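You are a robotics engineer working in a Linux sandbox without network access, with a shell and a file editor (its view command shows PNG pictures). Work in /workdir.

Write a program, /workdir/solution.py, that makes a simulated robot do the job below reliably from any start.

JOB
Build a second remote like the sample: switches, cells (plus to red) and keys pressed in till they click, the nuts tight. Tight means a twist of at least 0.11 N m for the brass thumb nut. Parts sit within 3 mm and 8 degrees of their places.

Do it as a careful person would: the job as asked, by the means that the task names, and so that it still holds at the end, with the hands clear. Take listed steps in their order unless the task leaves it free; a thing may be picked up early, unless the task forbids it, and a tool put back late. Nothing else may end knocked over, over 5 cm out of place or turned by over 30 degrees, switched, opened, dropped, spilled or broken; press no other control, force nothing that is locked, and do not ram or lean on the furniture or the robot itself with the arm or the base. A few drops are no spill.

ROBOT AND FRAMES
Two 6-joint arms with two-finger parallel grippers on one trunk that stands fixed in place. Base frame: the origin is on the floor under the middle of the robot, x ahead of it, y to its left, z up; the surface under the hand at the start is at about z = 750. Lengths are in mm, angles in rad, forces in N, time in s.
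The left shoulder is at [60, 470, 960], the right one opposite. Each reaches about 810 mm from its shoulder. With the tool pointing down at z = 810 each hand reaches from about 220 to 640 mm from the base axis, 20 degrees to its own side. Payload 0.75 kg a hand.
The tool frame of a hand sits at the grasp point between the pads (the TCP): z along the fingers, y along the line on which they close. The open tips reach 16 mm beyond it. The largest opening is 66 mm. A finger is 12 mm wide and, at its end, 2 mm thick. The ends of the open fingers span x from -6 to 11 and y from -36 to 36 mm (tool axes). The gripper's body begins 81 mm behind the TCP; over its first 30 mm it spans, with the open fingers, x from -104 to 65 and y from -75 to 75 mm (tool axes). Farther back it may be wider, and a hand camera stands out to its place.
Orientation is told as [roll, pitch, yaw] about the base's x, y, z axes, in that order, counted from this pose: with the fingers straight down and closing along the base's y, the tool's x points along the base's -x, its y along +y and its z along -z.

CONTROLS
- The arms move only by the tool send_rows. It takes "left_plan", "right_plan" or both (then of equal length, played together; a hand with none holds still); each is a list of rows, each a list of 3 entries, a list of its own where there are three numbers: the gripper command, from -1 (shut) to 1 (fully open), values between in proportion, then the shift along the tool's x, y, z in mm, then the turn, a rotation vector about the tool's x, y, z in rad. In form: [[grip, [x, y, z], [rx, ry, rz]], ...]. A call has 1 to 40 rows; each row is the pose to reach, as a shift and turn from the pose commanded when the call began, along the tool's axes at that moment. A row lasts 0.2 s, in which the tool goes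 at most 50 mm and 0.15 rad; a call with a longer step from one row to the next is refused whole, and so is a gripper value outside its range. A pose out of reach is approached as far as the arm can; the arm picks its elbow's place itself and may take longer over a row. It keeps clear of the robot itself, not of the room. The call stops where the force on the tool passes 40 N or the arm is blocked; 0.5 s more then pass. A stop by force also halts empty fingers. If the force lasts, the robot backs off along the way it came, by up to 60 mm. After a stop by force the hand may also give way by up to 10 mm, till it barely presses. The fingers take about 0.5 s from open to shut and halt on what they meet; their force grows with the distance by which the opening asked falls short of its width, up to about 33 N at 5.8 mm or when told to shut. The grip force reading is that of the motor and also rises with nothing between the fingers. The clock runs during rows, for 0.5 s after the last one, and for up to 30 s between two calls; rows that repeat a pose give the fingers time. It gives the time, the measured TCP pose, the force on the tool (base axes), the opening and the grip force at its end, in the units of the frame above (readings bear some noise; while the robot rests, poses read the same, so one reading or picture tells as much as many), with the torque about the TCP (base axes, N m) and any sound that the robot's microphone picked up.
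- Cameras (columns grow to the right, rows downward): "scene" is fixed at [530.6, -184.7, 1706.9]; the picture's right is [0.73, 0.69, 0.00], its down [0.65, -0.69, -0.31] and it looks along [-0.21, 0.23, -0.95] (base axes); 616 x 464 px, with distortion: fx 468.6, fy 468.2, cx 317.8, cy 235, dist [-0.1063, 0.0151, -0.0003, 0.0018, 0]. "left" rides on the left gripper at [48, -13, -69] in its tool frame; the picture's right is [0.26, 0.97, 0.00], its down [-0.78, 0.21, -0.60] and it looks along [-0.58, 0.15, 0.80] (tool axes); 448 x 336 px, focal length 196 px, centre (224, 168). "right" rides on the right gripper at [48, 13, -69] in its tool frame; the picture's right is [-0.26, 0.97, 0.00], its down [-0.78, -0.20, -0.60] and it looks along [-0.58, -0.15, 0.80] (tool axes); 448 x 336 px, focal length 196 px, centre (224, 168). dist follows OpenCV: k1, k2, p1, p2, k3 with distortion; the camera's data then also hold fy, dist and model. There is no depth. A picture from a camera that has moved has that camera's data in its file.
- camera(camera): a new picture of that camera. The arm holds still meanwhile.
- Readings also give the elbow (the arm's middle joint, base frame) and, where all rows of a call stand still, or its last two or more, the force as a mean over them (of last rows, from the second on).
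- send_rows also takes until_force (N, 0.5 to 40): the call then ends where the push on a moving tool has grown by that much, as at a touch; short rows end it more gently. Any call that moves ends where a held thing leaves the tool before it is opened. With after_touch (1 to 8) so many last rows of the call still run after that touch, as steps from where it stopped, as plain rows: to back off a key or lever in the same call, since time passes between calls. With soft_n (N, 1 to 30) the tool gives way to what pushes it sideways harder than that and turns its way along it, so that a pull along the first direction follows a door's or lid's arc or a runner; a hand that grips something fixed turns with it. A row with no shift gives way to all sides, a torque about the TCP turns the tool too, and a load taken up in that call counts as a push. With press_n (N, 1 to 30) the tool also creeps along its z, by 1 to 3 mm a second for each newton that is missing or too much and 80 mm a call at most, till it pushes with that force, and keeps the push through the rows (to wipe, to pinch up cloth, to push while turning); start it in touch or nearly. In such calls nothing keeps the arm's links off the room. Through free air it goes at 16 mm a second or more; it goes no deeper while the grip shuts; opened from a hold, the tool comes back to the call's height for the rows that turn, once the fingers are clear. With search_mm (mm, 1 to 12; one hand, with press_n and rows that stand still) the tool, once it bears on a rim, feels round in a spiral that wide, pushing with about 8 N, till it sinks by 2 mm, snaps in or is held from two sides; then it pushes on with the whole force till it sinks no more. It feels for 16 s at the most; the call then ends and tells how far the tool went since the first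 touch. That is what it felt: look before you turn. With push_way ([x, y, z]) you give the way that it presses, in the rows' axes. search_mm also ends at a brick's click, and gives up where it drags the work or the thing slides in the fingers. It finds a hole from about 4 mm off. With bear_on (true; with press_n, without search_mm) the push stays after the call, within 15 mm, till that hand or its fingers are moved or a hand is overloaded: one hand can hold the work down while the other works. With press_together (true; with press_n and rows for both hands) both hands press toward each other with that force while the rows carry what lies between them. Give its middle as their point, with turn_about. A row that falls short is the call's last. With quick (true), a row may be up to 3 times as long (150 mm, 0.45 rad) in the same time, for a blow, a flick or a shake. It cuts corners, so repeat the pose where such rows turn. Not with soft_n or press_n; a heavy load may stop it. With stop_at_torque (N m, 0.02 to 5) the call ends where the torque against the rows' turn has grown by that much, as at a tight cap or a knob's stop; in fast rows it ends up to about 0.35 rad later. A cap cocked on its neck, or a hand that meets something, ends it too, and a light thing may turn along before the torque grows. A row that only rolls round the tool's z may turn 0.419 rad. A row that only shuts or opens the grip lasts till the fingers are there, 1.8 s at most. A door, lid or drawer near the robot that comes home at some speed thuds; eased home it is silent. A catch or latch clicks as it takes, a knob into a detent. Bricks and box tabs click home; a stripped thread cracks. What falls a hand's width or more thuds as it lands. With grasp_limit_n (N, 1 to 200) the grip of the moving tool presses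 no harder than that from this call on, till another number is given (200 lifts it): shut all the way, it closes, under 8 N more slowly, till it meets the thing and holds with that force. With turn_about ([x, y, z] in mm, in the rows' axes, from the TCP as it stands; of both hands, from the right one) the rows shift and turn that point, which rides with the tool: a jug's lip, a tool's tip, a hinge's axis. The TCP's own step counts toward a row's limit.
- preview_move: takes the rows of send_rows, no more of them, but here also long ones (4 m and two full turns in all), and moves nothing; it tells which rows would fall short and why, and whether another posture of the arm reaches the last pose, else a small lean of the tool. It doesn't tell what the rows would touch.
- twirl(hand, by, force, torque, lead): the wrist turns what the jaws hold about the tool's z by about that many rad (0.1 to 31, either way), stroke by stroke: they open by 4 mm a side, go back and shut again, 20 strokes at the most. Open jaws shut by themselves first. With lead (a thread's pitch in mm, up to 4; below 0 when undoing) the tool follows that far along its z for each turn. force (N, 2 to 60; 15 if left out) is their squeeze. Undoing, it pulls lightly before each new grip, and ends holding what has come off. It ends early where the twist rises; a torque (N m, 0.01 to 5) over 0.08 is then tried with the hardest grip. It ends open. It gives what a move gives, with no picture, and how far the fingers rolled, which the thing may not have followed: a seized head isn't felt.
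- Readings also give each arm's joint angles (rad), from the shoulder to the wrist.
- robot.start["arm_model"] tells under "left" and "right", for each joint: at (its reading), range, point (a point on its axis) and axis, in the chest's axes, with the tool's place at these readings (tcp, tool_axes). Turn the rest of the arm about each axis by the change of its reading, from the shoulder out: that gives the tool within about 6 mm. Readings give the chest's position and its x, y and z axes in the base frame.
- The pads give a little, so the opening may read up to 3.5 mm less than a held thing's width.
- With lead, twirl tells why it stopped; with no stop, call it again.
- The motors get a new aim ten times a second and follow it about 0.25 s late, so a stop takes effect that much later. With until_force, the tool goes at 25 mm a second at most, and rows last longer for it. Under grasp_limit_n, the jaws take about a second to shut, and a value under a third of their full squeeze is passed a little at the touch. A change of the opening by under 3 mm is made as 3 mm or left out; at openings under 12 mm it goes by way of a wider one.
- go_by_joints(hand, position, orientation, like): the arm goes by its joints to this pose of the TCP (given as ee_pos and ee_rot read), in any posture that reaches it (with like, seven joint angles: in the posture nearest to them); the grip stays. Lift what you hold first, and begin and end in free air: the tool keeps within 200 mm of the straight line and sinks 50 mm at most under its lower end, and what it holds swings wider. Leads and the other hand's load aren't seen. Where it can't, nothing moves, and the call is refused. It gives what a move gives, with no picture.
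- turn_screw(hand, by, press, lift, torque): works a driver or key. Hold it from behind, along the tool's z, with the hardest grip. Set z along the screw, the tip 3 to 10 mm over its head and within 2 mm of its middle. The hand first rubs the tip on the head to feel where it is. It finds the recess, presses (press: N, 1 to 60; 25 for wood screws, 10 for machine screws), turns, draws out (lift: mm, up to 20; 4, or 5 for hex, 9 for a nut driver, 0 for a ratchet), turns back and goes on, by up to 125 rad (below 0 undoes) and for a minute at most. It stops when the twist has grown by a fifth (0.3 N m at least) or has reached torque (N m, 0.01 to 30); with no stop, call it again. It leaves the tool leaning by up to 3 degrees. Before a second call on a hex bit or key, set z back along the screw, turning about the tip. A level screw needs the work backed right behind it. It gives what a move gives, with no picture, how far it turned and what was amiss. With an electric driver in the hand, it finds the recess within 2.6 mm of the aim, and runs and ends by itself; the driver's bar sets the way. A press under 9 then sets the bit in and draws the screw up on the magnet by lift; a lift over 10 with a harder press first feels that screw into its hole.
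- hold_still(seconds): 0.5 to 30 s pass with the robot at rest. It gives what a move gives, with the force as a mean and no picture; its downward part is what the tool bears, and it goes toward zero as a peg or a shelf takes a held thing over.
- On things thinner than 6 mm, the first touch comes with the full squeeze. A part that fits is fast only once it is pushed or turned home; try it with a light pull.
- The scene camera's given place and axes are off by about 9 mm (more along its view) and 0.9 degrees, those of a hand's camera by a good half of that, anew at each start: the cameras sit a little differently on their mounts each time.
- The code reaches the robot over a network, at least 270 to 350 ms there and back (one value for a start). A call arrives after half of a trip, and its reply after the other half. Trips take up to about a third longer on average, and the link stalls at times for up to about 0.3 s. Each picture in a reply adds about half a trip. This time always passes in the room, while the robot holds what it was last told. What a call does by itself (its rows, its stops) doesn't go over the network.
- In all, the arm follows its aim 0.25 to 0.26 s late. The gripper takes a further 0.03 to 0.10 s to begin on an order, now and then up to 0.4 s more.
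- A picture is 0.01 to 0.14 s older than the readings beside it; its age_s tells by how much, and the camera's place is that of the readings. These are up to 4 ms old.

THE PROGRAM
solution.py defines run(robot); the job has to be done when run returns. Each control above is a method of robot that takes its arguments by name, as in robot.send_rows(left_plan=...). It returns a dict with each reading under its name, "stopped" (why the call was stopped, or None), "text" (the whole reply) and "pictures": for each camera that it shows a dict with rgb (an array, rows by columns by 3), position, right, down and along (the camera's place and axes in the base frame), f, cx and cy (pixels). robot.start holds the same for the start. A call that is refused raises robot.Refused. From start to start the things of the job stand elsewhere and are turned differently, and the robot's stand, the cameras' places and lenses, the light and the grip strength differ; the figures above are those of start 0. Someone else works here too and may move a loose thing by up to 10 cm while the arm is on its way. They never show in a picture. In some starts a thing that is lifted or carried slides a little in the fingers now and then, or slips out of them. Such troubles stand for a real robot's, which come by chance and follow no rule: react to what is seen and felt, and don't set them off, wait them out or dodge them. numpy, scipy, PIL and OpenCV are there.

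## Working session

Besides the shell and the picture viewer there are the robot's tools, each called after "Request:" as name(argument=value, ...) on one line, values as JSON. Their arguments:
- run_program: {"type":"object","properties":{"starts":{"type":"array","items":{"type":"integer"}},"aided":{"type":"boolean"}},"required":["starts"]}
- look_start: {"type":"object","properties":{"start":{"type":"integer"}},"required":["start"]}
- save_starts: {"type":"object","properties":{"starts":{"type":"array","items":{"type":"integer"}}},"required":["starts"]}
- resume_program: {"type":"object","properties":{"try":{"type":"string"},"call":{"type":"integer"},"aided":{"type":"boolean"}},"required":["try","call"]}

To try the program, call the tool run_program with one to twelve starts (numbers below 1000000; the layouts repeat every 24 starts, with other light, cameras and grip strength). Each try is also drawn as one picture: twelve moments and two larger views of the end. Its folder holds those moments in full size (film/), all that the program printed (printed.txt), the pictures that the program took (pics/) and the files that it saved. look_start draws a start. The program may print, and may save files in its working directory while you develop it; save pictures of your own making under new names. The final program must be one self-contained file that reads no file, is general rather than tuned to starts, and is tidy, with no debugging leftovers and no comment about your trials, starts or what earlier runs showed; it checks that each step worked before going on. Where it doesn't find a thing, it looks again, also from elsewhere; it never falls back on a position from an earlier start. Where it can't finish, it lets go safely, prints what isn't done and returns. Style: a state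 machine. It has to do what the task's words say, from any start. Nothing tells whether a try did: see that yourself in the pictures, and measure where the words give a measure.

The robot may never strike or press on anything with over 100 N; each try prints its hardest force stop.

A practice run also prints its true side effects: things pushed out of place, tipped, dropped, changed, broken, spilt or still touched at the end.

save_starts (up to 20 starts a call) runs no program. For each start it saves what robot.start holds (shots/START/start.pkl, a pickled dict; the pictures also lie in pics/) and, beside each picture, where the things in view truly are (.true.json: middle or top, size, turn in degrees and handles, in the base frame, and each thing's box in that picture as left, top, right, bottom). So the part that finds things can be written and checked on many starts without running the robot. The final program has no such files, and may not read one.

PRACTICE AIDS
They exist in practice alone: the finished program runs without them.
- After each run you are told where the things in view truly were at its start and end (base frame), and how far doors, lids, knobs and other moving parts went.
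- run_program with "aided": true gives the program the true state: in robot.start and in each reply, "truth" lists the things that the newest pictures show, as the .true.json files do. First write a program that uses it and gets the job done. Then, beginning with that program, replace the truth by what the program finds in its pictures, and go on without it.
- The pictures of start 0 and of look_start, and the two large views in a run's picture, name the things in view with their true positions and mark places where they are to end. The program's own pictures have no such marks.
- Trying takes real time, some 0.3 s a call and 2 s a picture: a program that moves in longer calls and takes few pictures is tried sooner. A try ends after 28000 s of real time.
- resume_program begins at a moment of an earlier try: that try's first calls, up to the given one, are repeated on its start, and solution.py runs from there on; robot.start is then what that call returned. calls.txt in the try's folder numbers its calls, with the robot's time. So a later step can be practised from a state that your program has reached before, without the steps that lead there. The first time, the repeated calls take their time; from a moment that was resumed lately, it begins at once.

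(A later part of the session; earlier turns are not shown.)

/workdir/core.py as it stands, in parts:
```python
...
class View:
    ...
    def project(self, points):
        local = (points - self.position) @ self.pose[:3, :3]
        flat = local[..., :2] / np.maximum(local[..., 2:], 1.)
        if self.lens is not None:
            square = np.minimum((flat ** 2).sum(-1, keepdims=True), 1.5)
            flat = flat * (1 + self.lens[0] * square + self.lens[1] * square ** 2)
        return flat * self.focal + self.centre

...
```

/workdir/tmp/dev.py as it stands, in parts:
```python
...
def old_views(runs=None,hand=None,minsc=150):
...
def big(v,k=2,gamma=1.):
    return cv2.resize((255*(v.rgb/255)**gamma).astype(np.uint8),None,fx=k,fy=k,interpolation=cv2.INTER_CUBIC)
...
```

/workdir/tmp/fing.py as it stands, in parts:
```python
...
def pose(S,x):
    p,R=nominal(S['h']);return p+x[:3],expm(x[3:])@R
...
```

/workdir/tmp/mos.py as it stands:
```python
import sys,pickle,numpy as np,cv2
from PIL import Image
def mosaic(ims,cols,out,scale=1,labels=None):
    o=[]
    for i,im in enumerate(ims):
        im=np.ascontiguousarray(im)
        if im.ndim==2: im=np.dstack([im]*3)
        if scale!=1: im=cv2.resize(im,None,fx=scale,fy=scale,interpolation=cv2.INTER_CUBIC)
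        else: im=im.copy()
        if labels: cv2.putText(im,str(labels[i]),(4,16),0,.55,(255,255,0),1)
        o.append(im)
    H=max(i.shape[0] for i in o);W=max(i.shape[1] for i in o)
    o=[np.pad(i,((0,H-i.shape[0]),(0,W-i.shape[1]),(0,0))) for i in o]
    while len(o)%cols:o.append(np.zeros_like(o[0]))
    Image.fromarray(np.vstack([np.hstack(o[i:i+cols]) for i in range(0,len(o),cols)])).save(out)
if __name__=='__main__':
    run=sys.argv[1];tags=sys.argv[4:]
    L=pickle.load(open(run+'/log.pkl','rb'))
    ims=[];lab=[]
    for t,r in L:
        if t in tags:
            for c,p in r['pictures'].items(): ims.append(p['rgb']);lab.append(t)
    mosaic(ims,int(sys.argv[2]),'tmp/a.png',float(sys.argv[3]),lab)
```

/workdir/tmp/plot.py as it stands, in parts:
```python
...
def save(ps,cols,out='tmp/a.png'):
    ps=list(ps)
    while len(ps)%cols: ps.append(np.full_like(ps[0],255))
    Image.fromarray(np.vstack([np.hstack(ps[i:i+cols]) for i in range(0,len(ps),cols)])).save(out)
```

```bash
cd /workdir; cat src/50_parts.py; cat tmp/dev.py tmp/t3.py
```

```text
# ---------------------------------------------------------------------------- the parts' shapes

class Shape:
    """A part made of prisms, in its own frame: x runs along it and z is up once it is fitted.

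    It keeps points on its edges, each with the edge's direction and the normals of the two faces
    that meet there. Marks are (place, normal, layer); rests are the axes that may point up.
    """

    def __init__(self, name, prisms, rests, marks=(), spacing=4.):
        self.name, self.marks = name, marks
        self.pieces, edges = [], []
        for index, (profile, axis, low, high) in enumerate(prisms):
            normal, sides = np.eye(3)[axis], np.delete(np.eye(3), axis, 0)
            ring = np.array(profile, float) @ sides
            runs = np.roll(ring, -1, 0) - ring
            faces = unit(np.cross(runs, np.cross(*sides)))
            self.pieces.append(np.vstack([ring + low * normal, ring + high * normal]))
            for corner, run, face, last_face in zip(ring, runs, faces, np.roll(faces, 1, 0)):
                for start, span, normals in [(corner + low * normal, run, (face, -normal)),
                                             (corner + high * normal, run, (face, normal)),
                                             (corner + low * normal, (high - low) * normal, (face, last_face))]:
                    count = max(1, round(np.linalg.norm(span) / spacing))
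                    edges += [np.r_[start + span * (k + .5) / count, unit(np.cross(*normals)), *normals, index]
                              for k in range(count)]
        edges = np.array(edges, np.float32)
        self.points, self.tangents, self.front, self.back = np.split(edges[:, :12], 4, 1)
        self.piece_of = edges[:, 12]
        self.corners = np.vstack(self.pieces)
        self.radius = np.linalg.norm(self.corners, axis=1).max()
        self.girth = 4 * self.radius / spacing     # about how many points lie on the outline
        self.rests = np.array([Rotation.align_vectors([Z], [up])[0].as_matrix() for up in rests])


def oblong(x, y):
    return [(-x, -y), (x, -y), (x, y), (-x, y)]


def circle(radius):
    return drum(radius, 0, 0, 16)[:16, :2]


SWITCH = Shape("switch", [(oblong(14, 5), 2, -8, 8)], [Z, Y, X, -Z],
               [(np.array([x, 5. * side, 5]), side * Y, "rivet") for x in (-10.5, 10.5) for side in (-1, 1)]
               + [(np.array([0, 0, 9.2]), Z, "button")])
KEY = Shape("key", [([(-25, -3.5), (25, -3.5), (25, 8.4), (21, 8.5), (0, 5), (-21, 8.5), (-25, 8.4)], 1, -8, 8),
                    (oblong(21.3, 5.3), 2, -8.5, -3.5)], [Z, Y, -Z], spacing=5.)
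NUT = Shape("nut", [(circle(10.1), 2, -2, 7), (circle(6.1), 2, -7, -2)], [Z, Y, -Z], spacing=5.)
CELL = Shape("cell", [(circle(7.1), 0, -24.7, 24.7)], [Z], spacing=8.)
PLATE = Shape("plate", [(oblong(86, 28), 2, -2.5, 2.5)], [Z], spacing=8.)
STICK_TOP = 9.                                  # the plate lies on two sticks
KEY_LAYERS = {"blue": "blue", "red": "red", "green": "green", "black": "dark"}


def terrain(points):
    """The height of the board or the table under these points."""
    return np.where((np.abs(points[..., :2]) < BOARD - 1).all(-1), 0., TABLE)


def dropped(shape, poses, ground=terrain):
    """The poses, lowered or raised till the shape touches the ground."""
    points = carry(poses, np.vstack([shape.corners, shape.points]))
    return shifted(poses, (ground(points) - points[..., 2]).max(-1)[..., None] * Z)


# ---------------------------------------------------------------------------- matching shapes to pictures

def facing(shape, view, poses):
    """Which edge points are on the outline (+-1, by the face in view), and how clearly on a crease."""
    eye = ((view.position - poses[:, :3, 3])[:, None] @ poses[:, :3, :3])[:, 0].astype(np.float32)
    front = eye @ shape.front.T - (shape.points * shape.front).sum(1)
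    back = eye @ shape.back.T - (shape.points * shape.back).sum(1)
    crease = np.clip(4 * np.minimum(front, back) / np.linalg.norm(eye, axis=1, keepdims=True) - .5, 0, 1)
    return (front > 0).astype(np.float32) - (back > 0), crease


def marks_seen(shape, view, poses):
    """For each mark: its places at these poses, whether the camera can see it there, its layer."""
    for place, normal, layer in shape.marks:
        points = carry(poses, [place])[:, 0]
        towards = (unit(view.position - points) * (poses[:, :3, :3] @ normal)).sum(1)
        yield points, towards > (.15 if layer == "rivet" else -.25), layer


def likeness(shape, layer, view, poses, blur=.8):
    """How well a picture shows the shape at each pose: about 0 for not at all, about 1 for well."""
    local = (inverse(view.pose) @ poses).astype(np.float32)
    x, y, depth = np.moveaxis(local[:, :3, :3] @ shape.points.T + local[:, :3, 3:], 1, 0)
    run_x, run_y, run_depth = np.moveaxis(local[:, :3, :3] @ shape.tangents.T, 1, 0)
    x, y = x / np.maximum(depth, 1), y / np.maximum(depth, 1)
    run_x, run_y = run_x - x * run_depth, run_y - y * run_depth
    length = np.hypot(run_x, run_y) + 1e-6
    pixels = np.stack([x, y], -1) * np.float32(view.focal) + np.float32(view.centre)
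    gradient = view.sample(view.gradient(layer, blur), pixels, cv2.BORDER_CONSTANT)
    across = (gradient[..., 0] * run_y - gradient[..., 1] * run_x) / length
    along = np.abs(gradient[..., 0] * run_x + gradient[..., 1] * run_y) / length
    outline, crease = facing(shape, view, poses)
    step = across * outline
    weight = np.minimum(length, 1) * np.abs(outline)
    total = weight.sum(1)
    if layer == "dark":
        step = np.maximum(step, np.abs(across) * np.where(outline == 0, 1, .3))
        weight += .6 * np.minimum(length, 1) * crease
    step = np.maximum(step - .7 * along, 0)
    score = 1.3 * (weight * step / (step + .2)).sum(1) / (.7 * total + .3 * shape.girth)
    for points, seen, mark in marks_seen(shape, view, poses):
        pixels = view.project(points)
        strength = np.clip(view.sample(view.layer(mark), pixels), 0, 1) * view.shows(pixels)
        score += seen * (strength - .15) * (.2 if mark == "rivet" else .3)
    return score


def edge_marks(shape, layer, view, pose, reach):
    """Rows of slopes, offset and weight for what a picture shows of the shape near a pose."""
    outline, crease = (flags[0] for flags in facing(shape, view, pose[None]))
    points, tangents = carry(pose, shape.points), shape.tangents @ pose[:3, :3].T
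    pixels = view.project(points)
    runs = view.project(points + tangents) - pixels
    crease = (crease > .5) & (layer == "dark")
    use = ((outline != 0) | crease) & view.shows(pixels)
    if layer == "dark":
        use &= view.sample(view.rim(5), pixels) == 0
    for index, corners in enumerate(shape.pieces if len(shape.pieces) > 1 else []):
        use &= (shape.piece_of == index) | ~view.inside(carry(pose, corners), pixels, .5)
    normals = (unit(runs)[:, ::-1] * [-1, 1] * np.where(outline == 0, 1, outline)[:, None])[use]
    points, pixels, crease = points[use], pixels[use], crease[use, None]
    at = view.profiles(layer, pixels, normals, reach)
    step = at(-2) - at(2)
    if layer == "dark":
        step = np.maximum(step * ~crease, np.abs(step) * np.where(crease, .7, .3))
    offsets, heights = view.peaks(step, pixels, normals, reach)
    rows = [np.c_[view.slopes(points, normals, pose[:3, 3]), offsets, heights / (heights + .3)][heights > .04]]
    for point, seen, mark in marks_seen(shape, view, pose[None]):
        if seen[0]:
            points, normals = np.repeat(point, 2, 0), np.eye(2)
            pixels = view.project(points)
            offsets, heights = view.peaks(view.profiles(mark, pixels, normals, reach)(0), pixels, normals, reach)
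            weights = np.minimum(heights, 1) * (4 if mark == "rivet" else 1)
            rows.append(np.c_[view.slopes(points, normals, pose[:3, 3]), offsets, weights][heights > .15])
    return np.vstack(rows)


def polish(shape, layer, views, pose, doubt, reaches=(3, 2, 2)):
    """Fits a pose to the edges in the pictures, within its doubt."""
    first = pose
    for reach in reaches:
        rows = np.vstack([edge_marks(shape, layer, view, pose, reach) for view in views])
        step, _ = robust_solve(rows[:, :6], rows[:, 6], .5 * rows[:, 7], doubt, step_between(pose, first),
                               np.geomspace(reach, max(.6, reach / 4), 4))
        pose = stepped(pose, step)
    return pose


def level_doubt(shift, turn):
    return spread([shift, shift, .1], [.002, .002, turn])


def laid_flat(shape, pose):
    """The nearest pose in which the shape lies flat on the board, the table or the plate's sticks."""
    up = pose[2, :3]
    if shape in (NUT, CELL):
        axis = Z if shape is NUT else X
        rest = np.sign(up @ axis) * axis if abs(up @ axis) > .7 else unit(up - (up @ axis) * axis)
    else:
        rest = np.round(up / np.abs(up).max() * .5001)
    for _ in range(3):
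        pose = frame(pose[:3, 3], spin(np.cross(pose[:3, :3] @ rest, Z)) @ pose[:3, :3])
    foot = carry(pose, shape.corners)[:, 2].min()
    level = STICK_TOP if shape is PLATE and foot > STICK_TOP / 2 else terrain(pose[:3, 3])
    return shifted(pose, (level - foot) * Z)


def at_rim(shape, place, margin):
    """Whether the shape could lean on the board's rim from near this place."""
    return abs((np.abs(place[:2]) - BOARD).max()) < shape.radius + margin and shape is not PLATE


def settle_pose(shape, layer, views, pose, anywhere=False):
    """Polishes a pose as lying flat and, where it could lean, freely. Gives the better one and its likeness."""
    fits = []
    if anywhere or at_rim(shape, pose[:3, 3], 0):
        pose = polish(shape, layer, views, pose, spread(2, .12))
        sunk = abs(dropped(shape, pose)[2, 3] - pose[2, 3]) > 2.5 and not anywhere
        fits.append((pose, mean_likeness(shape, layer, views, pose[None])[0] - .06 - .1 * sunk))
    pose = polish(shape, layer, views, laid_flat(shape, pose), level_doubt(2, .1))
    return max(fits + [(pose, mean_likeness(shape, layer, views, pose[None])[0])], key=lambda fit: fit[1])


def mean_likeness(shape, layer, views, poses, blur=.8):
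    return np.mean([likeness(shape, layer, view, poses, blur) for view in views], 0)


def match(shape, layer, views, place, span=9., ground=terrain):
    """The best pose of a shape that lies within a span of a place, and its likeness."""
    chance, anywhere = np.random.default_rng(0), ground is not terrain
    turns = spin(np.arange(0, 2 * np.pi, min(.3, 5 / shape.radius))[:, None] * Z)
    spots = np.r_[place[:2], 0] + box(*[np.arange(-span, span + 1, max(3, span / 4))] * 2, [0])
    groups = [dropped(shape, frame(spots[:, None], turns @ rest).reshape(-1, 4, 4), ground) for rest in shape.rests]
    if shape is PLATE:
        groups.append(shifted(groups[0], STICK_TOP * Z))
    if anywhere or at_rim(shape, place, span):
        count = 4000
        spots = np.r_[place[:2], 0] + chance.uniform(-span, span, (count, 3))
        groups.append(dropped(shape, frame(spots, Rotation.random(count, chance).as_matrix()), ground))
    seeds = []
    for poses in groups:
        scores = mean_likeness(shape, layer, views[:4], poses, 1.6)
        for _ in range(3 if poses is not groups[-1] else 12):
            seeds.append(poses[np.argmax(scores)])
            alike = (poses[:, :3, :3] * seeds[-1][:3, :3]).sum((1, 2)) > 2.6
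            scores[alike & (np.linalg.norm(poses[:, :3, 3] - seeds[-1][:3, 3], axis=1) < 5)] = -1
    poses = np.array(seeds)
    for size, blur in ((1.6, 1.6), (1.1, 1.6), (.8, .8), (.5, .8)):
        steps = chance.normal(0, size, (len(poses), 50, 6)) * (np.arange(50) > 0)[:, None]
        tries = frame(poses[:, None, :3, 3] + steps[..., :3],
                      spin(steps[..., 3:] * 1.4 / shape.radius) @ poses[:, None, :3, :3])
        scores = mean_likeness(shape, layer, views, tries.reshape(-1, 4, 4), blur).reshape(len(poses), -1)
        poses = tries[np.arange(len(poses)), scores.argmax(1)]
    fits = [settle_pose(shape, layer, views, pose, anywhere) for pose in poses[np.argsort(-scores.max(1))[:4]]]
    best = max(fits, key=lambda fit: fit[1])[0]
    rolls = [best @ frame(axes=spin(X * np.pi / 2 * k)) for k in (1, 2, 3)] if shape in (SWITCH, KEY, NUT) else []
    fits += [settle_pose(shape, layer, views, pose, anywhere) for pose in rolls]
    return max(fits, key=lambda fit: fit[1])


def views_of(views, place, radius, most=6):
    """The nearest pictures that show all round a place, from spots that differ."""
    ring = place + drum(radius, 0, 0, 8)[:8]
    chosen = []
    for view in sorted(views, key=lambda view: np.linalg.norm(view.position - place)):
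        way = view.position - place
        if (np.linalg.norm(way) < 330 and way[2] > .5 * np.linalg.norm(way) and len(chosen) < most
                and view.shows(view.project(ring)).mean() > .7
                and all(np.linalg.norm(view.position - other.position) > 15 for other in chosen)):
            chosen.append(view)
    return chosen
import sys,pickle,glob,time;sys.path.insert(0,'.');sys.path.insert(0,'tmp')
from core import *
import core
from mos import mosaic
np.set_printoptions(precision=2,suppress=True,linewidth=200)
def old_views(runs=None,hand=None,minsc=150):
    ALL=pickle.load(open('tmp/poses2.pkl','rb'));LL={};out=[];MT={}
    G,sets=pickle.load(open('tmp/fing2.pkl','rb'))
    class R_:pass
    for a in ALL:
        if runs and not any(r in a['f'] for r in runs): continue
        if a['sc']<minsc or (hand and a['h']!=hand): continue
        if a['f'] not in LL:
            L=pickle.load(open(a['f'],'rb'));LL[a['f']]=(L[0][1],[list(r['pictures'].values())[0] for t,r in L if t=='pic'])
        S,pics=LL[a['f']]
        if (a['f'],a['h']) not in MT:
            r=R_();r.start=S;A=Arm(r,a['h']);s=[s for s in sets if s['f']==a['f'] and s['h']==a['h']]
            MT[a['f'],a['h']]=stepped(shifted(A.mount,[5,0,0]),s[0]['x']) if s else None
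        m=MT[a['f'],a['h']]
        if m is None: continue
        v=View(pics[a['i']],frame((a['p']-a['m'])*.996,a['R']));v.run=a['f'];v.m=a['m'];v.start=S;v.hand=a['h']
        tool=v.pose@inverse(m)
        for s in(-1,1):
            for pc in FINGER: v.cover(carry(tool,on_finger(pc,s,66.)))
        g=np.stack(np.meshgrid(np.arange(-95,96,10.),np.arange(-410,411,10.),[0.]),-1).reshape(-1,3);uv=v.project(g);c=v.sample(v.rgb,uv)[v.shows(uv)]
        c=c[c[:,2]>=np.percentile(c[:,2],60)];v.white=np.median(c,0)
        out.append(v)
    return out
def big(v,k=2,gamma=1.):
    return cv2.resize((255*(v.rgb/255)**gamma).astype(np.uint8),None,fx=k,fy=k,interpolation=cv2.INTER_CUBIC)
def dots(im,uv,k,col=(255,0,0),r=1):
    for p in uv:
        if abs(p).max()<3000: cv2.circle(im,(int((p[0]*k-.5)*8),int((p[1]*k-.5)*8)),r*8,col,-1,cv2.LINE_AA,3)
from dev import *
def overlay(shape,v,pose,size=150,span=None):
    uv=v.project(pose[None,:3,3])[0];d=(pose[:3,3]-v.position)@v.pose[:3,2];k=size/((span or shape.radius*2.8)*195.6/d)
    M=np.array([[k,0,0],[0,k,0]]);M[:,2]=size/2-k*(uv-.5)
    im=cv2.warpAffine((255*np.clip(v.rgb/v.white/1.1,0,1)**.6).astype(np.uint8),M,(size,size),flags=cv2.INTER_CUBIC)
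    o,c=facing(shape,v,pose[None]);p=(v.project(carry(pose,shape.points))-uv)*k+size/2+.5
    dots(im,p[o[0]!=0],1,(0,255,0));dots(im,p[c[0]>.3],1,(0,200,255))
    for P,s,l in marks_seen(shape,v,pose[None]):
        if s[0]: dots(im,(v.project(P)-uv)*k+size/2+.5,1,(0,0,255),2)
    return im
if __name__=='__main__':
  ims=[];lab=[];rs=np.random.default_rng(0)
  for run in sys.argv[2:]:
    V=old_views([run],None,170)
    for t in V[0].start['truth']:
        if sys.argv[1] not in t['name'] or (sys.argv[1]=='key' and 'rocker' not in t['name']): continue
        n=t['name'];p=np.array(t['centre'])-V[0].m
        shape,layer=(SWITCH,'dark') if 'switch' in n else (NUT,'yellow') if 'nut' in n else (CELL,'yellow') if 'cell' in n else (PLATE,'pale green') if 'plate' in n else (KEY,n.split()[0])
        vs=views_of(V,p,min(shape.radius,40),5)
        if len(vs)<2: print(run,n,'no views');continue
        t0=time.time();T,sc=match(shape,layer,vs,p+rs.uniform(-5,5,3))
        print(run,n,p,len(vs),'err',T[:3,3]-p,'tilt',t['tilt'],round(np.degrees(np.arccos(T[2,2]))),'score %.2f'%sc,'%.1fs'%(time.time()-t0))
        ims+=[overlay(shape,v,T) for v in (vs*2)[:3]];lab+=[run+' %.2f'%sc,'','']
  mosaic(ims,12,'tmp/a.png',labels=lab)
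```

View /workdir/start0/pics/000_scene.png

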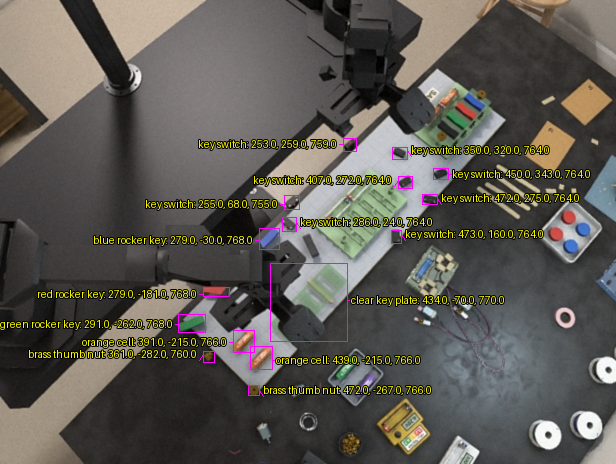

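```bash
cd /workdir; cat solution.py | head -80; ls runs runs/006_start24 shots/0 shots/0/pics tmp; python3 - <<'E'
import json,glob
for f in sorted(glob.glob('shots/0/pics/*.true.json'))[:1]:
    print(open(f).read()[:3000])
E
```

```text
import numpy as np, pickle
from scipy.spatial.transform import Rotation as Rot
R0=np.diag([-1.,1.,-1.])
def rpy2R(r): return Rot.from_euler('xyz',r).as_matrix()@R0
def R2rpy(R): return Rot.from_matrix(R@R0.T).as_euler('xyz')
LOG=[]
def keep(tag,r):
    LOG.append((tag,r)); return r
def dump(): pickle.dump(LOG,open('log.pkl','wb'))
def show(tag,r,h):
    print(tag,r['t'],r['stopped'],r[h+'_ee_pos'],r[h+'_ee_rot'],r[h+'_ft_force'],r[h+'_grip_width'],r[h+'_joint angles'],list(r.get('pictures',{}).keys()))
def look_pose(h,target,dist,az,el):
    """camera looks at target from azimuth az (dir of view), el= angle from vertical"""
    s=1 if h=='left' else -1
    c=np.array([48,-13*s,-69.]);al=np.array([-.58,.15*s,.8]);ri=np.array([.26*s,.97,0]);al/=np.linalg.norm(al);ri-=al*(ri@al);ri/=np.linalg.norm(ri);dn=np.cross(al,ri)
    A=np.array([np.cos(az)*np.sin(el),np.sin(az)*np.sin(el),-np.cos(el)])
    RI=np.array([-np.sin(az),np.cos(az),0]);DN=np.cross(A,RI)
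    R=np.c_[RI,DN,A]@np.c_[ri,dn,al].T
    return np.array(target)-A*dist-R@c,R
def rx(a): return Rot.from_rotvec([a,0,0]).as_matrix()
def ry(a): return Rot.from_rotvec([0,a,0]).as_matrix()
def rz(a): return Rot.from_rotvec([0,0,a]).as_matrix()
def fk(h,q):
    s=-1 if h=='left' else 1
    p=np.array([60,-470.*s,960]);R=rz(s*q[0])@ry(q[1])
    p=p+R@[59.55,0,300];R=R@ry(q[2])
    p=p+R@[0,0,300];R=R@rz(s*q[3])@ry(q[4])@rz(s*q[5])
    return p+R@[0,0,200],R
def jq(r,h): return np.delete(np.array(r[h+'_joint angles']),2)
def jac(h,q):
    p,R=fk(h,q);J=np.zeros((6,6))
    for i in range(6):
        d=np.array(q,float);d[i]+=1e-5;p2,R2=fk(h,d)
        J[:3,i]=(p2-p)/1e-5;J[3:,i]=Rot.from_matrix(R2@R.T).as_rotvec()/1e-5
    return J
def ik(h,p,R,q):
    q=np.array(q,float)
    for _ in range(20):
        p0,R0_=fk(h,q);e=np.r_[p-p0,Rot.from_matrix(R@R0_.T).as_rotvec()]
        if np.abs(e).max()<1e-7:break
        q+=np.linalg.solve(jac(h,q),e)
    return q
class Arm:
    def __init__(s,robot,h): s.robot=robot;s.h=h;s.g=1.
    def joints(s,p,R):
        r=s.robot.go_by_joints(hand=s.h,position=list(map(float,p)),orientation=list(map(float,R2rpy(R))))
        s.p=np.array(p,float);s.R=R;s.r=r;return r
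    def to(s,p,R=None,g=None,v=30,w=.14,hold=0,tag='',**kw):
        R=s.R if R is None else R
        if g is not None:s.g=g
        d=s.R.T@(np.array(p)-s.p);a=Rot.from_matrix(s.R.T@R).as_rotvec()
        n=max(1,int(np.ceil(max(np.linalg.norm(d)/v,np.linalg.norm(a)/w))))
        rows=[[s.g,list(d*min(1,(i+1)/n)),list(a*min(1,(i+1)/n))] for i in range(n+hold)]
        r=s.robot.send_rows(**{s.h+'_plan':rows},**kw)
        s.p=np.array(p,float);s.R=R;s.r=r
        LOG.append(('move',dict(r,cmd=(s.p,s.R),hand=s.h,tag=tag)))
        return r
def aik(h,p,R):
    s=-1 if h=='left' else 1
    W=p-200*R[:,2]-[60,-470.*s,960]
    a=np.arctan2(W[1],W[0]);r=np.hypot(W[0],W[1]);d=np.hypot(r,W[2])
    L1=np.hypot(59.55,300);a0=np.arctan2(59.55,300)
    c=(d*d-L1*L1-9e4)/(600*L1)
    if c>=1:return None
    e=np.arccos(c);q1=np.arctan2(r,W[2])-np.arctan2(300*np.sin(e),L1+300*np.cos(e))-a0;q2=e+a0
    M=(rz(a)@ry(q1+q2)).T@R
    return np.array([s*a,q1,q2,s*np.arctan2(M[1,2],M[0,2]),np.arccos(np.clip(M[2,2],-1,1)),s*np.arctan2(M[2,1],-M[2,0])])
def qmove(A,qs,tag='',**kw):
    rows=[]
    for q in qs:
        p,R=fk(A.h,q)
        rows.append([A.g,list(A.R.T@(p-A.p)),list(Rot.from_matrix(A.R.T@R).as_rotvec())])
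    r=A.robot.send_rows(**{A.h+'_plan':rows},**kw)
    A.p,A.R,A.r=p,R,r
    LOG.append(('move',dict(r,cmd=(p,R),hand=A.h,tag=tag,qs=qs)))
    return r
import time
def run(robot):
    keep('start',robot.start)
    pl=[t for t in robot.start['truth'] if 'plate' in t['name']][0]['centre']
runs:
002_start1
004_start8
005_start32
005_start8
006_start24
006_start25
006_start26
006_start27
006_start28
006_start30
006_start37
006_start38

runs/006_start24:
calls.txt
film
film.png
log.pkl
pics
printed.txt
solution.py

shots/0:
pics
start.pkl

shots/0/pics:
000_left.json
000_left.png
000_left.true.json
000_right.json
000_right.png
000_right.true.json
000_scene.json
000_scene.png
000_scene.true.json

tmp:
a.png
b.png
c1.png
c2.png
c3.png
cam.py
case1.py
case2.py
case3.py
dev.py
fing.pkl
fing.py
fing2.pkl
fing2.py
fing3.py
fit0.py
fit1.py
fit2.py
fit3.py
fit4.py
fit5.py
fit6.py
fit7.py
fr.pkl
geo.py
k0.py
k1.py
k2.py
k3.py
mos.py
off.npy
plot.py
poses.pkl
poses2.pkl
sw1.py
t1.py
t2.py
t3.py
v0.py
v1.py
v2.py
v3.py
v4.py
v5.py
{"time_s": 0.0, "things": [{"name": "clear key plate", "centre": [434.0, -70.0, 770.0], "size": [172.0, 56.0, 5.0], "yaw": -90.0, "tilt": 0, "foot_top_z": [768.0, 773.0], "box": [16, 59, 130, 116]}, {"name": "key switch", "centre": [286.0, 24.0, 764.0], "size": [10.0, 28.0, 18.0], "yaw": 84.0, "tilt": 90, "foot_top_z": [759.0, 769.0], "box": [129, 0, 144, 18]}, {"name": "key switch", "centre": [255.0, 68.0, 755.0], "size": [10.0, 28.0, 18.0], "yaw": 164.0, "tilt": 90, "foot_top_z": [750.0, 760.0]}, {"name": "key switch", "centre": [472.0, 275.0, 764.0], "size": [10.0, 28.0, 18.0], "yaw": 28.0, "tilt": 90, "foot_top_z": [759.0, 769.0], "box": [251, 143, 260, 157]}, {"name": "key switch", "centre": [350.0, 320.0, 764.0], "size": [10.0, 28.0, 18.0], "yaw": -63.0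, "tilt": 90, "foot_top_z": [759.0, 769.0], "box": [293, 93, 307, 110]}, {"name": "key switch", "centre": [473.0, 160.0, 764.0], "size": [10.0, 28.0, 18.0], "yaw": -38.0, "tilt": 90, "foot_top_z": [759.0, 769.0], "box": [196, 132, 211, 145]}, {"name": "key switch", "centre": [450.0, 343.0, 764.0], "size": [10.0, 28.0, 18.0], "yaw": -15.0, "tilt": 90, "foot_top_z": [759.0, 769.0], "box": [280, 142, 295, 155]}, {"name": "key switch", "centre": [253.0, 259.0, 759.0], "size": [10.0, 28.0, 18.0], "yaw": 174.0, "tilt": 0, "foot_top_z": [750.0, 768.0], "box": [284, 22, 306, 38]}, {"name": "key switch", "centre": [407.0, 272.0, 764.0], "size": [10.0, 28.0, 18.0], "yaw": 160.0, "tilt": 90, "foot_top_z": [759.0, 769.0], "box": [257, 115, 274, 130]}, {"name": "orange cell", "centre": [439.0, -215.0, 766.0], "size": [50.0, 14.0, 14.0], "yaw": -90.0, "tilt": 11, "foot_top_z": [758.0, 774.0], "box": [0, 70, 5, 79]}, {"name": "orange cell", "centre": [391.0, -215.0, 766.0], "size": [50.0, 14.0, 14.0], "yaw": -90.0, "tilt": 11, "foot_top_z": [758.0, 774.0]}, {"name": "brass thumb nut", "centre": [361.0, -282.0, 760.0], "size": [20.0, 19.0, 14.0], "yaw": -1.0, "tilt": 90, "foot_top_z": [747.0, 772.0]}, {"name": "brass thumb nut", "centre": [472.0, -267.0, 766.0], "size": [20.0, 19.0, 14.0], "yaw": -160.0, "tilt": 0, "foot_top_z": [759.0, 773.0]}, {"name": "blue rocker key", "centre": [279.0, -30.0, 768.0], "size": [16.0, 50.0, 17.0], "yaw": 1.0, "tilt": 0, "foot_top_z": [759.0, 776.0]}, {"name": "red rocker key", "centre": [279.0, -181.0, 768.0], "size": [16.0, 50.0, 17.0], "yaw": -55.0, "tilt": 0, "foot_top_z": [759.0, 776.0]}, {"name": "green rocker key", "centre": [291.0, -262.0, 768.0], "size": [16.0, 50.0, 17.0], "yaw": 156.0, "tilt": 0, "foot_top_z": [759.0, 776.0]}]}
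```

```bash
cd /workdir; cat tmp/mos.py; cat > tmp/t4.py <<'E'
from dev import *
V=old_views(None,None,100)
ims=[]
for tgt,n in (([10,330,30],4),([10,0,15],4)):
    tgt=np.array(tgt,float)
    c=[]
    for v in V:
        uv=v.project(tgt[None])[0]
        if 80<uv[0]<370 and 60<uv[1]<230 and (tgt-v.position)@v.pose[:3,2]>30: c.append((np.linalg.norm(v.position-tgt),v))
    c.sort(key=lambda a:a[0])
    for d,v in c[:n]: ims.append(big(v,1.0,.8)); print(d,v.run,v.position)
mosaic(ims,4,'tmp/a.png')
E
OMP_NUM_THREADS=1 python3 tmp/t4.py
```

```text
import sys,pickle,numpy as np,cv2
from PIL import Image
def mosaic(ims,cols,out,scale=1,labels=None):
    o=[]
    for i,im in enumerate(ims):
        im=np.ascontiguousarray(im)
        if im.ndim==2: im=np.dstack([im]*3)
        if scale!=1: im=cv2.resize(im,None,fx=scale,fy=scale,interpolation=cv2.INTER_CUBIC)
        else: im=im.copy()
        if labels: cv2.putText(im,str(labels[i]),(4,16),0,.55,(255,255,0),1)
        o.append(im)
    H=max(i.shape[0] for i in o);W=max(i.shape[1] for i in o)
    o=[np.pad(i,((0,H-i.shape[0]),(0,W-i.shape[1]),(0,0))) for i in o]
    while len(o)%cols:o.append(np.zeros_like(o[0]))
    Image.fromarray(np.vstack([np.hstack(o[i:i+cols]) for i in range(0,len(o),cols)])).save(out)
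if __name__=='__main__':
    run=sys.argv[1];tags=sys.argv[4:]
    L=pickle.load(open(run+'/log.pkl','rb'))
    ims=[];lab=[]
    for t,r in L:
        if t in tags:
            for c,p in r['pictures'].items(): ims.append(p['rgb']);lab.append(t)
    mosaic(ims,int(sys.argv[2]),'tmp/a.png',float(sys.argv[3]),lab)
177.93654199590253 runs/006_start26/log.pkl [ -3.18 245.89 186.25]
182.72145359513436 runs/006_start28/log.pkl [-31.32 320.7  207.75]
183.74855279259353 runs/006_start28/log.pkl [-77.45 322.84 191.44]
184.1151454311107 runs/006_start28/log.pkl [ 26.43 253.15 196.5 ]
156.3723982854677 runs/006_start27/log.pkl [  8.13 -71.66 153.97]
161.9754272286083 runs/006_start27/log.pkl [-43.45 -12.27 167.41]
162.9671002503121 runs/006_start26/log.pkl [-35.83  47.62 163.96]
164.50429888124194 runs/006_start27/log.pkl [-41.53 -13.73 170.62]
```

View /workdir/tmp/a.png

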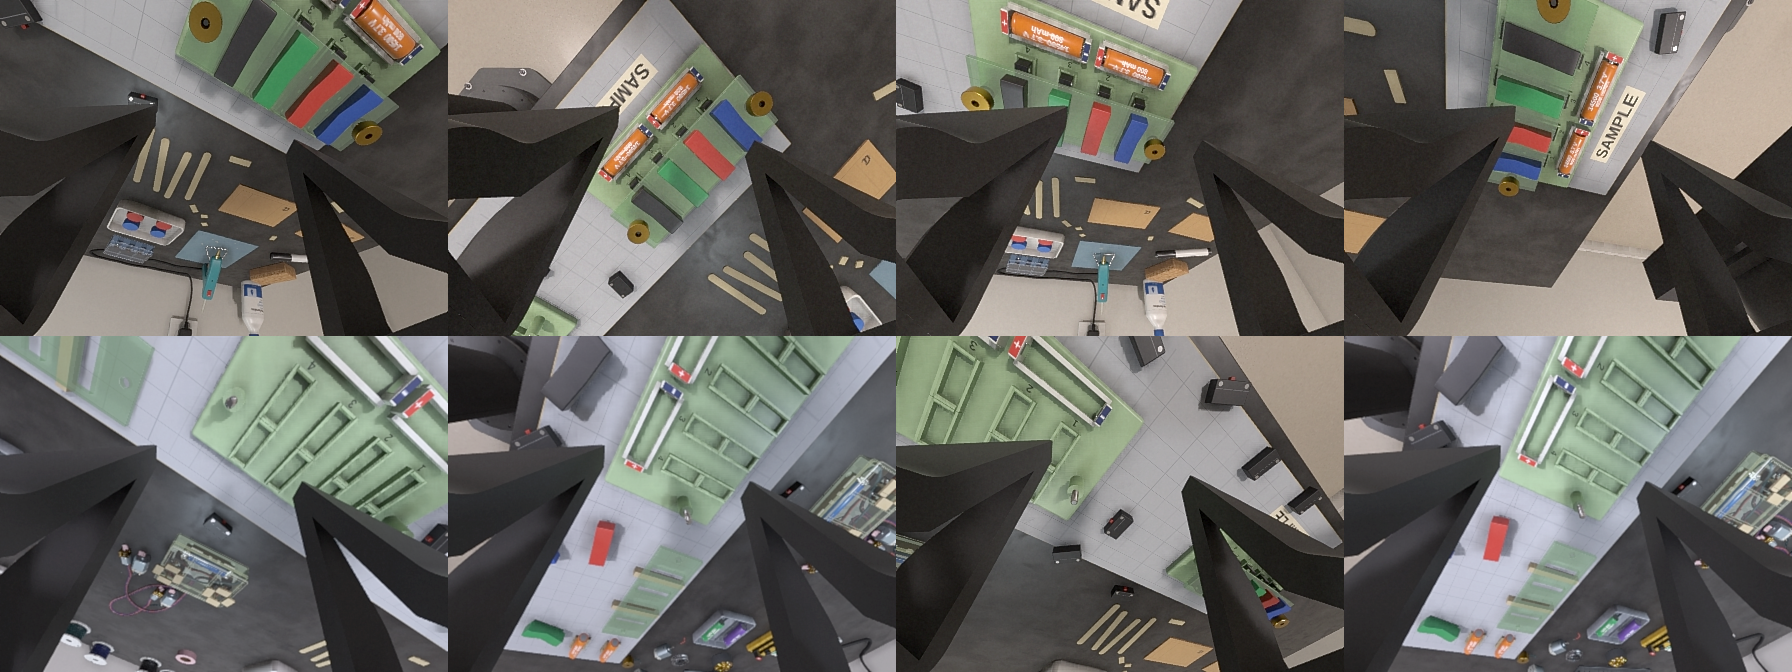

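```bash
cd /workdir; ls runs/006_start24/film; cat shots/0/pics/000_left.json; python3 - <<'E'
from PIL import Image
import glob
fs=sorted(glob.glob('runs/006_start24/film/*'))
print([Image.open(f).size for f in fs][:3])
ims=[Image.open(f).convert('RGB') for f in fs[1:12:2]]
w,h=ims[0].size
o=Image.new('RGB',(w*3,h*2))
for i,m in enumerate(ims):o.paste(m.resize((w,h)),(i%3*w,i//3*h))
o.save('tmp/a.png')
E
```

```text
00_0s.png
01_21s.png
02_49s.png
03_71s.png
04_96s.png
05_114s.png
06_144s.png
07_175s.png
08_209s.png
09_247s.png
10_305s.png
11_325s.png
{"position": [268.4, 145.3, 1129.6], "right": [-0.2557, 0.9667, 0.0117], "down": [0.7801, 0.1991, 0.5931], "along": [0.571, 0.1608, -0.8051], "f": 195.6, "cx": 224.0, "cy": 168.0, "age_s": 0.022}[(640, 400), (640, 400), (640, 400)]
```

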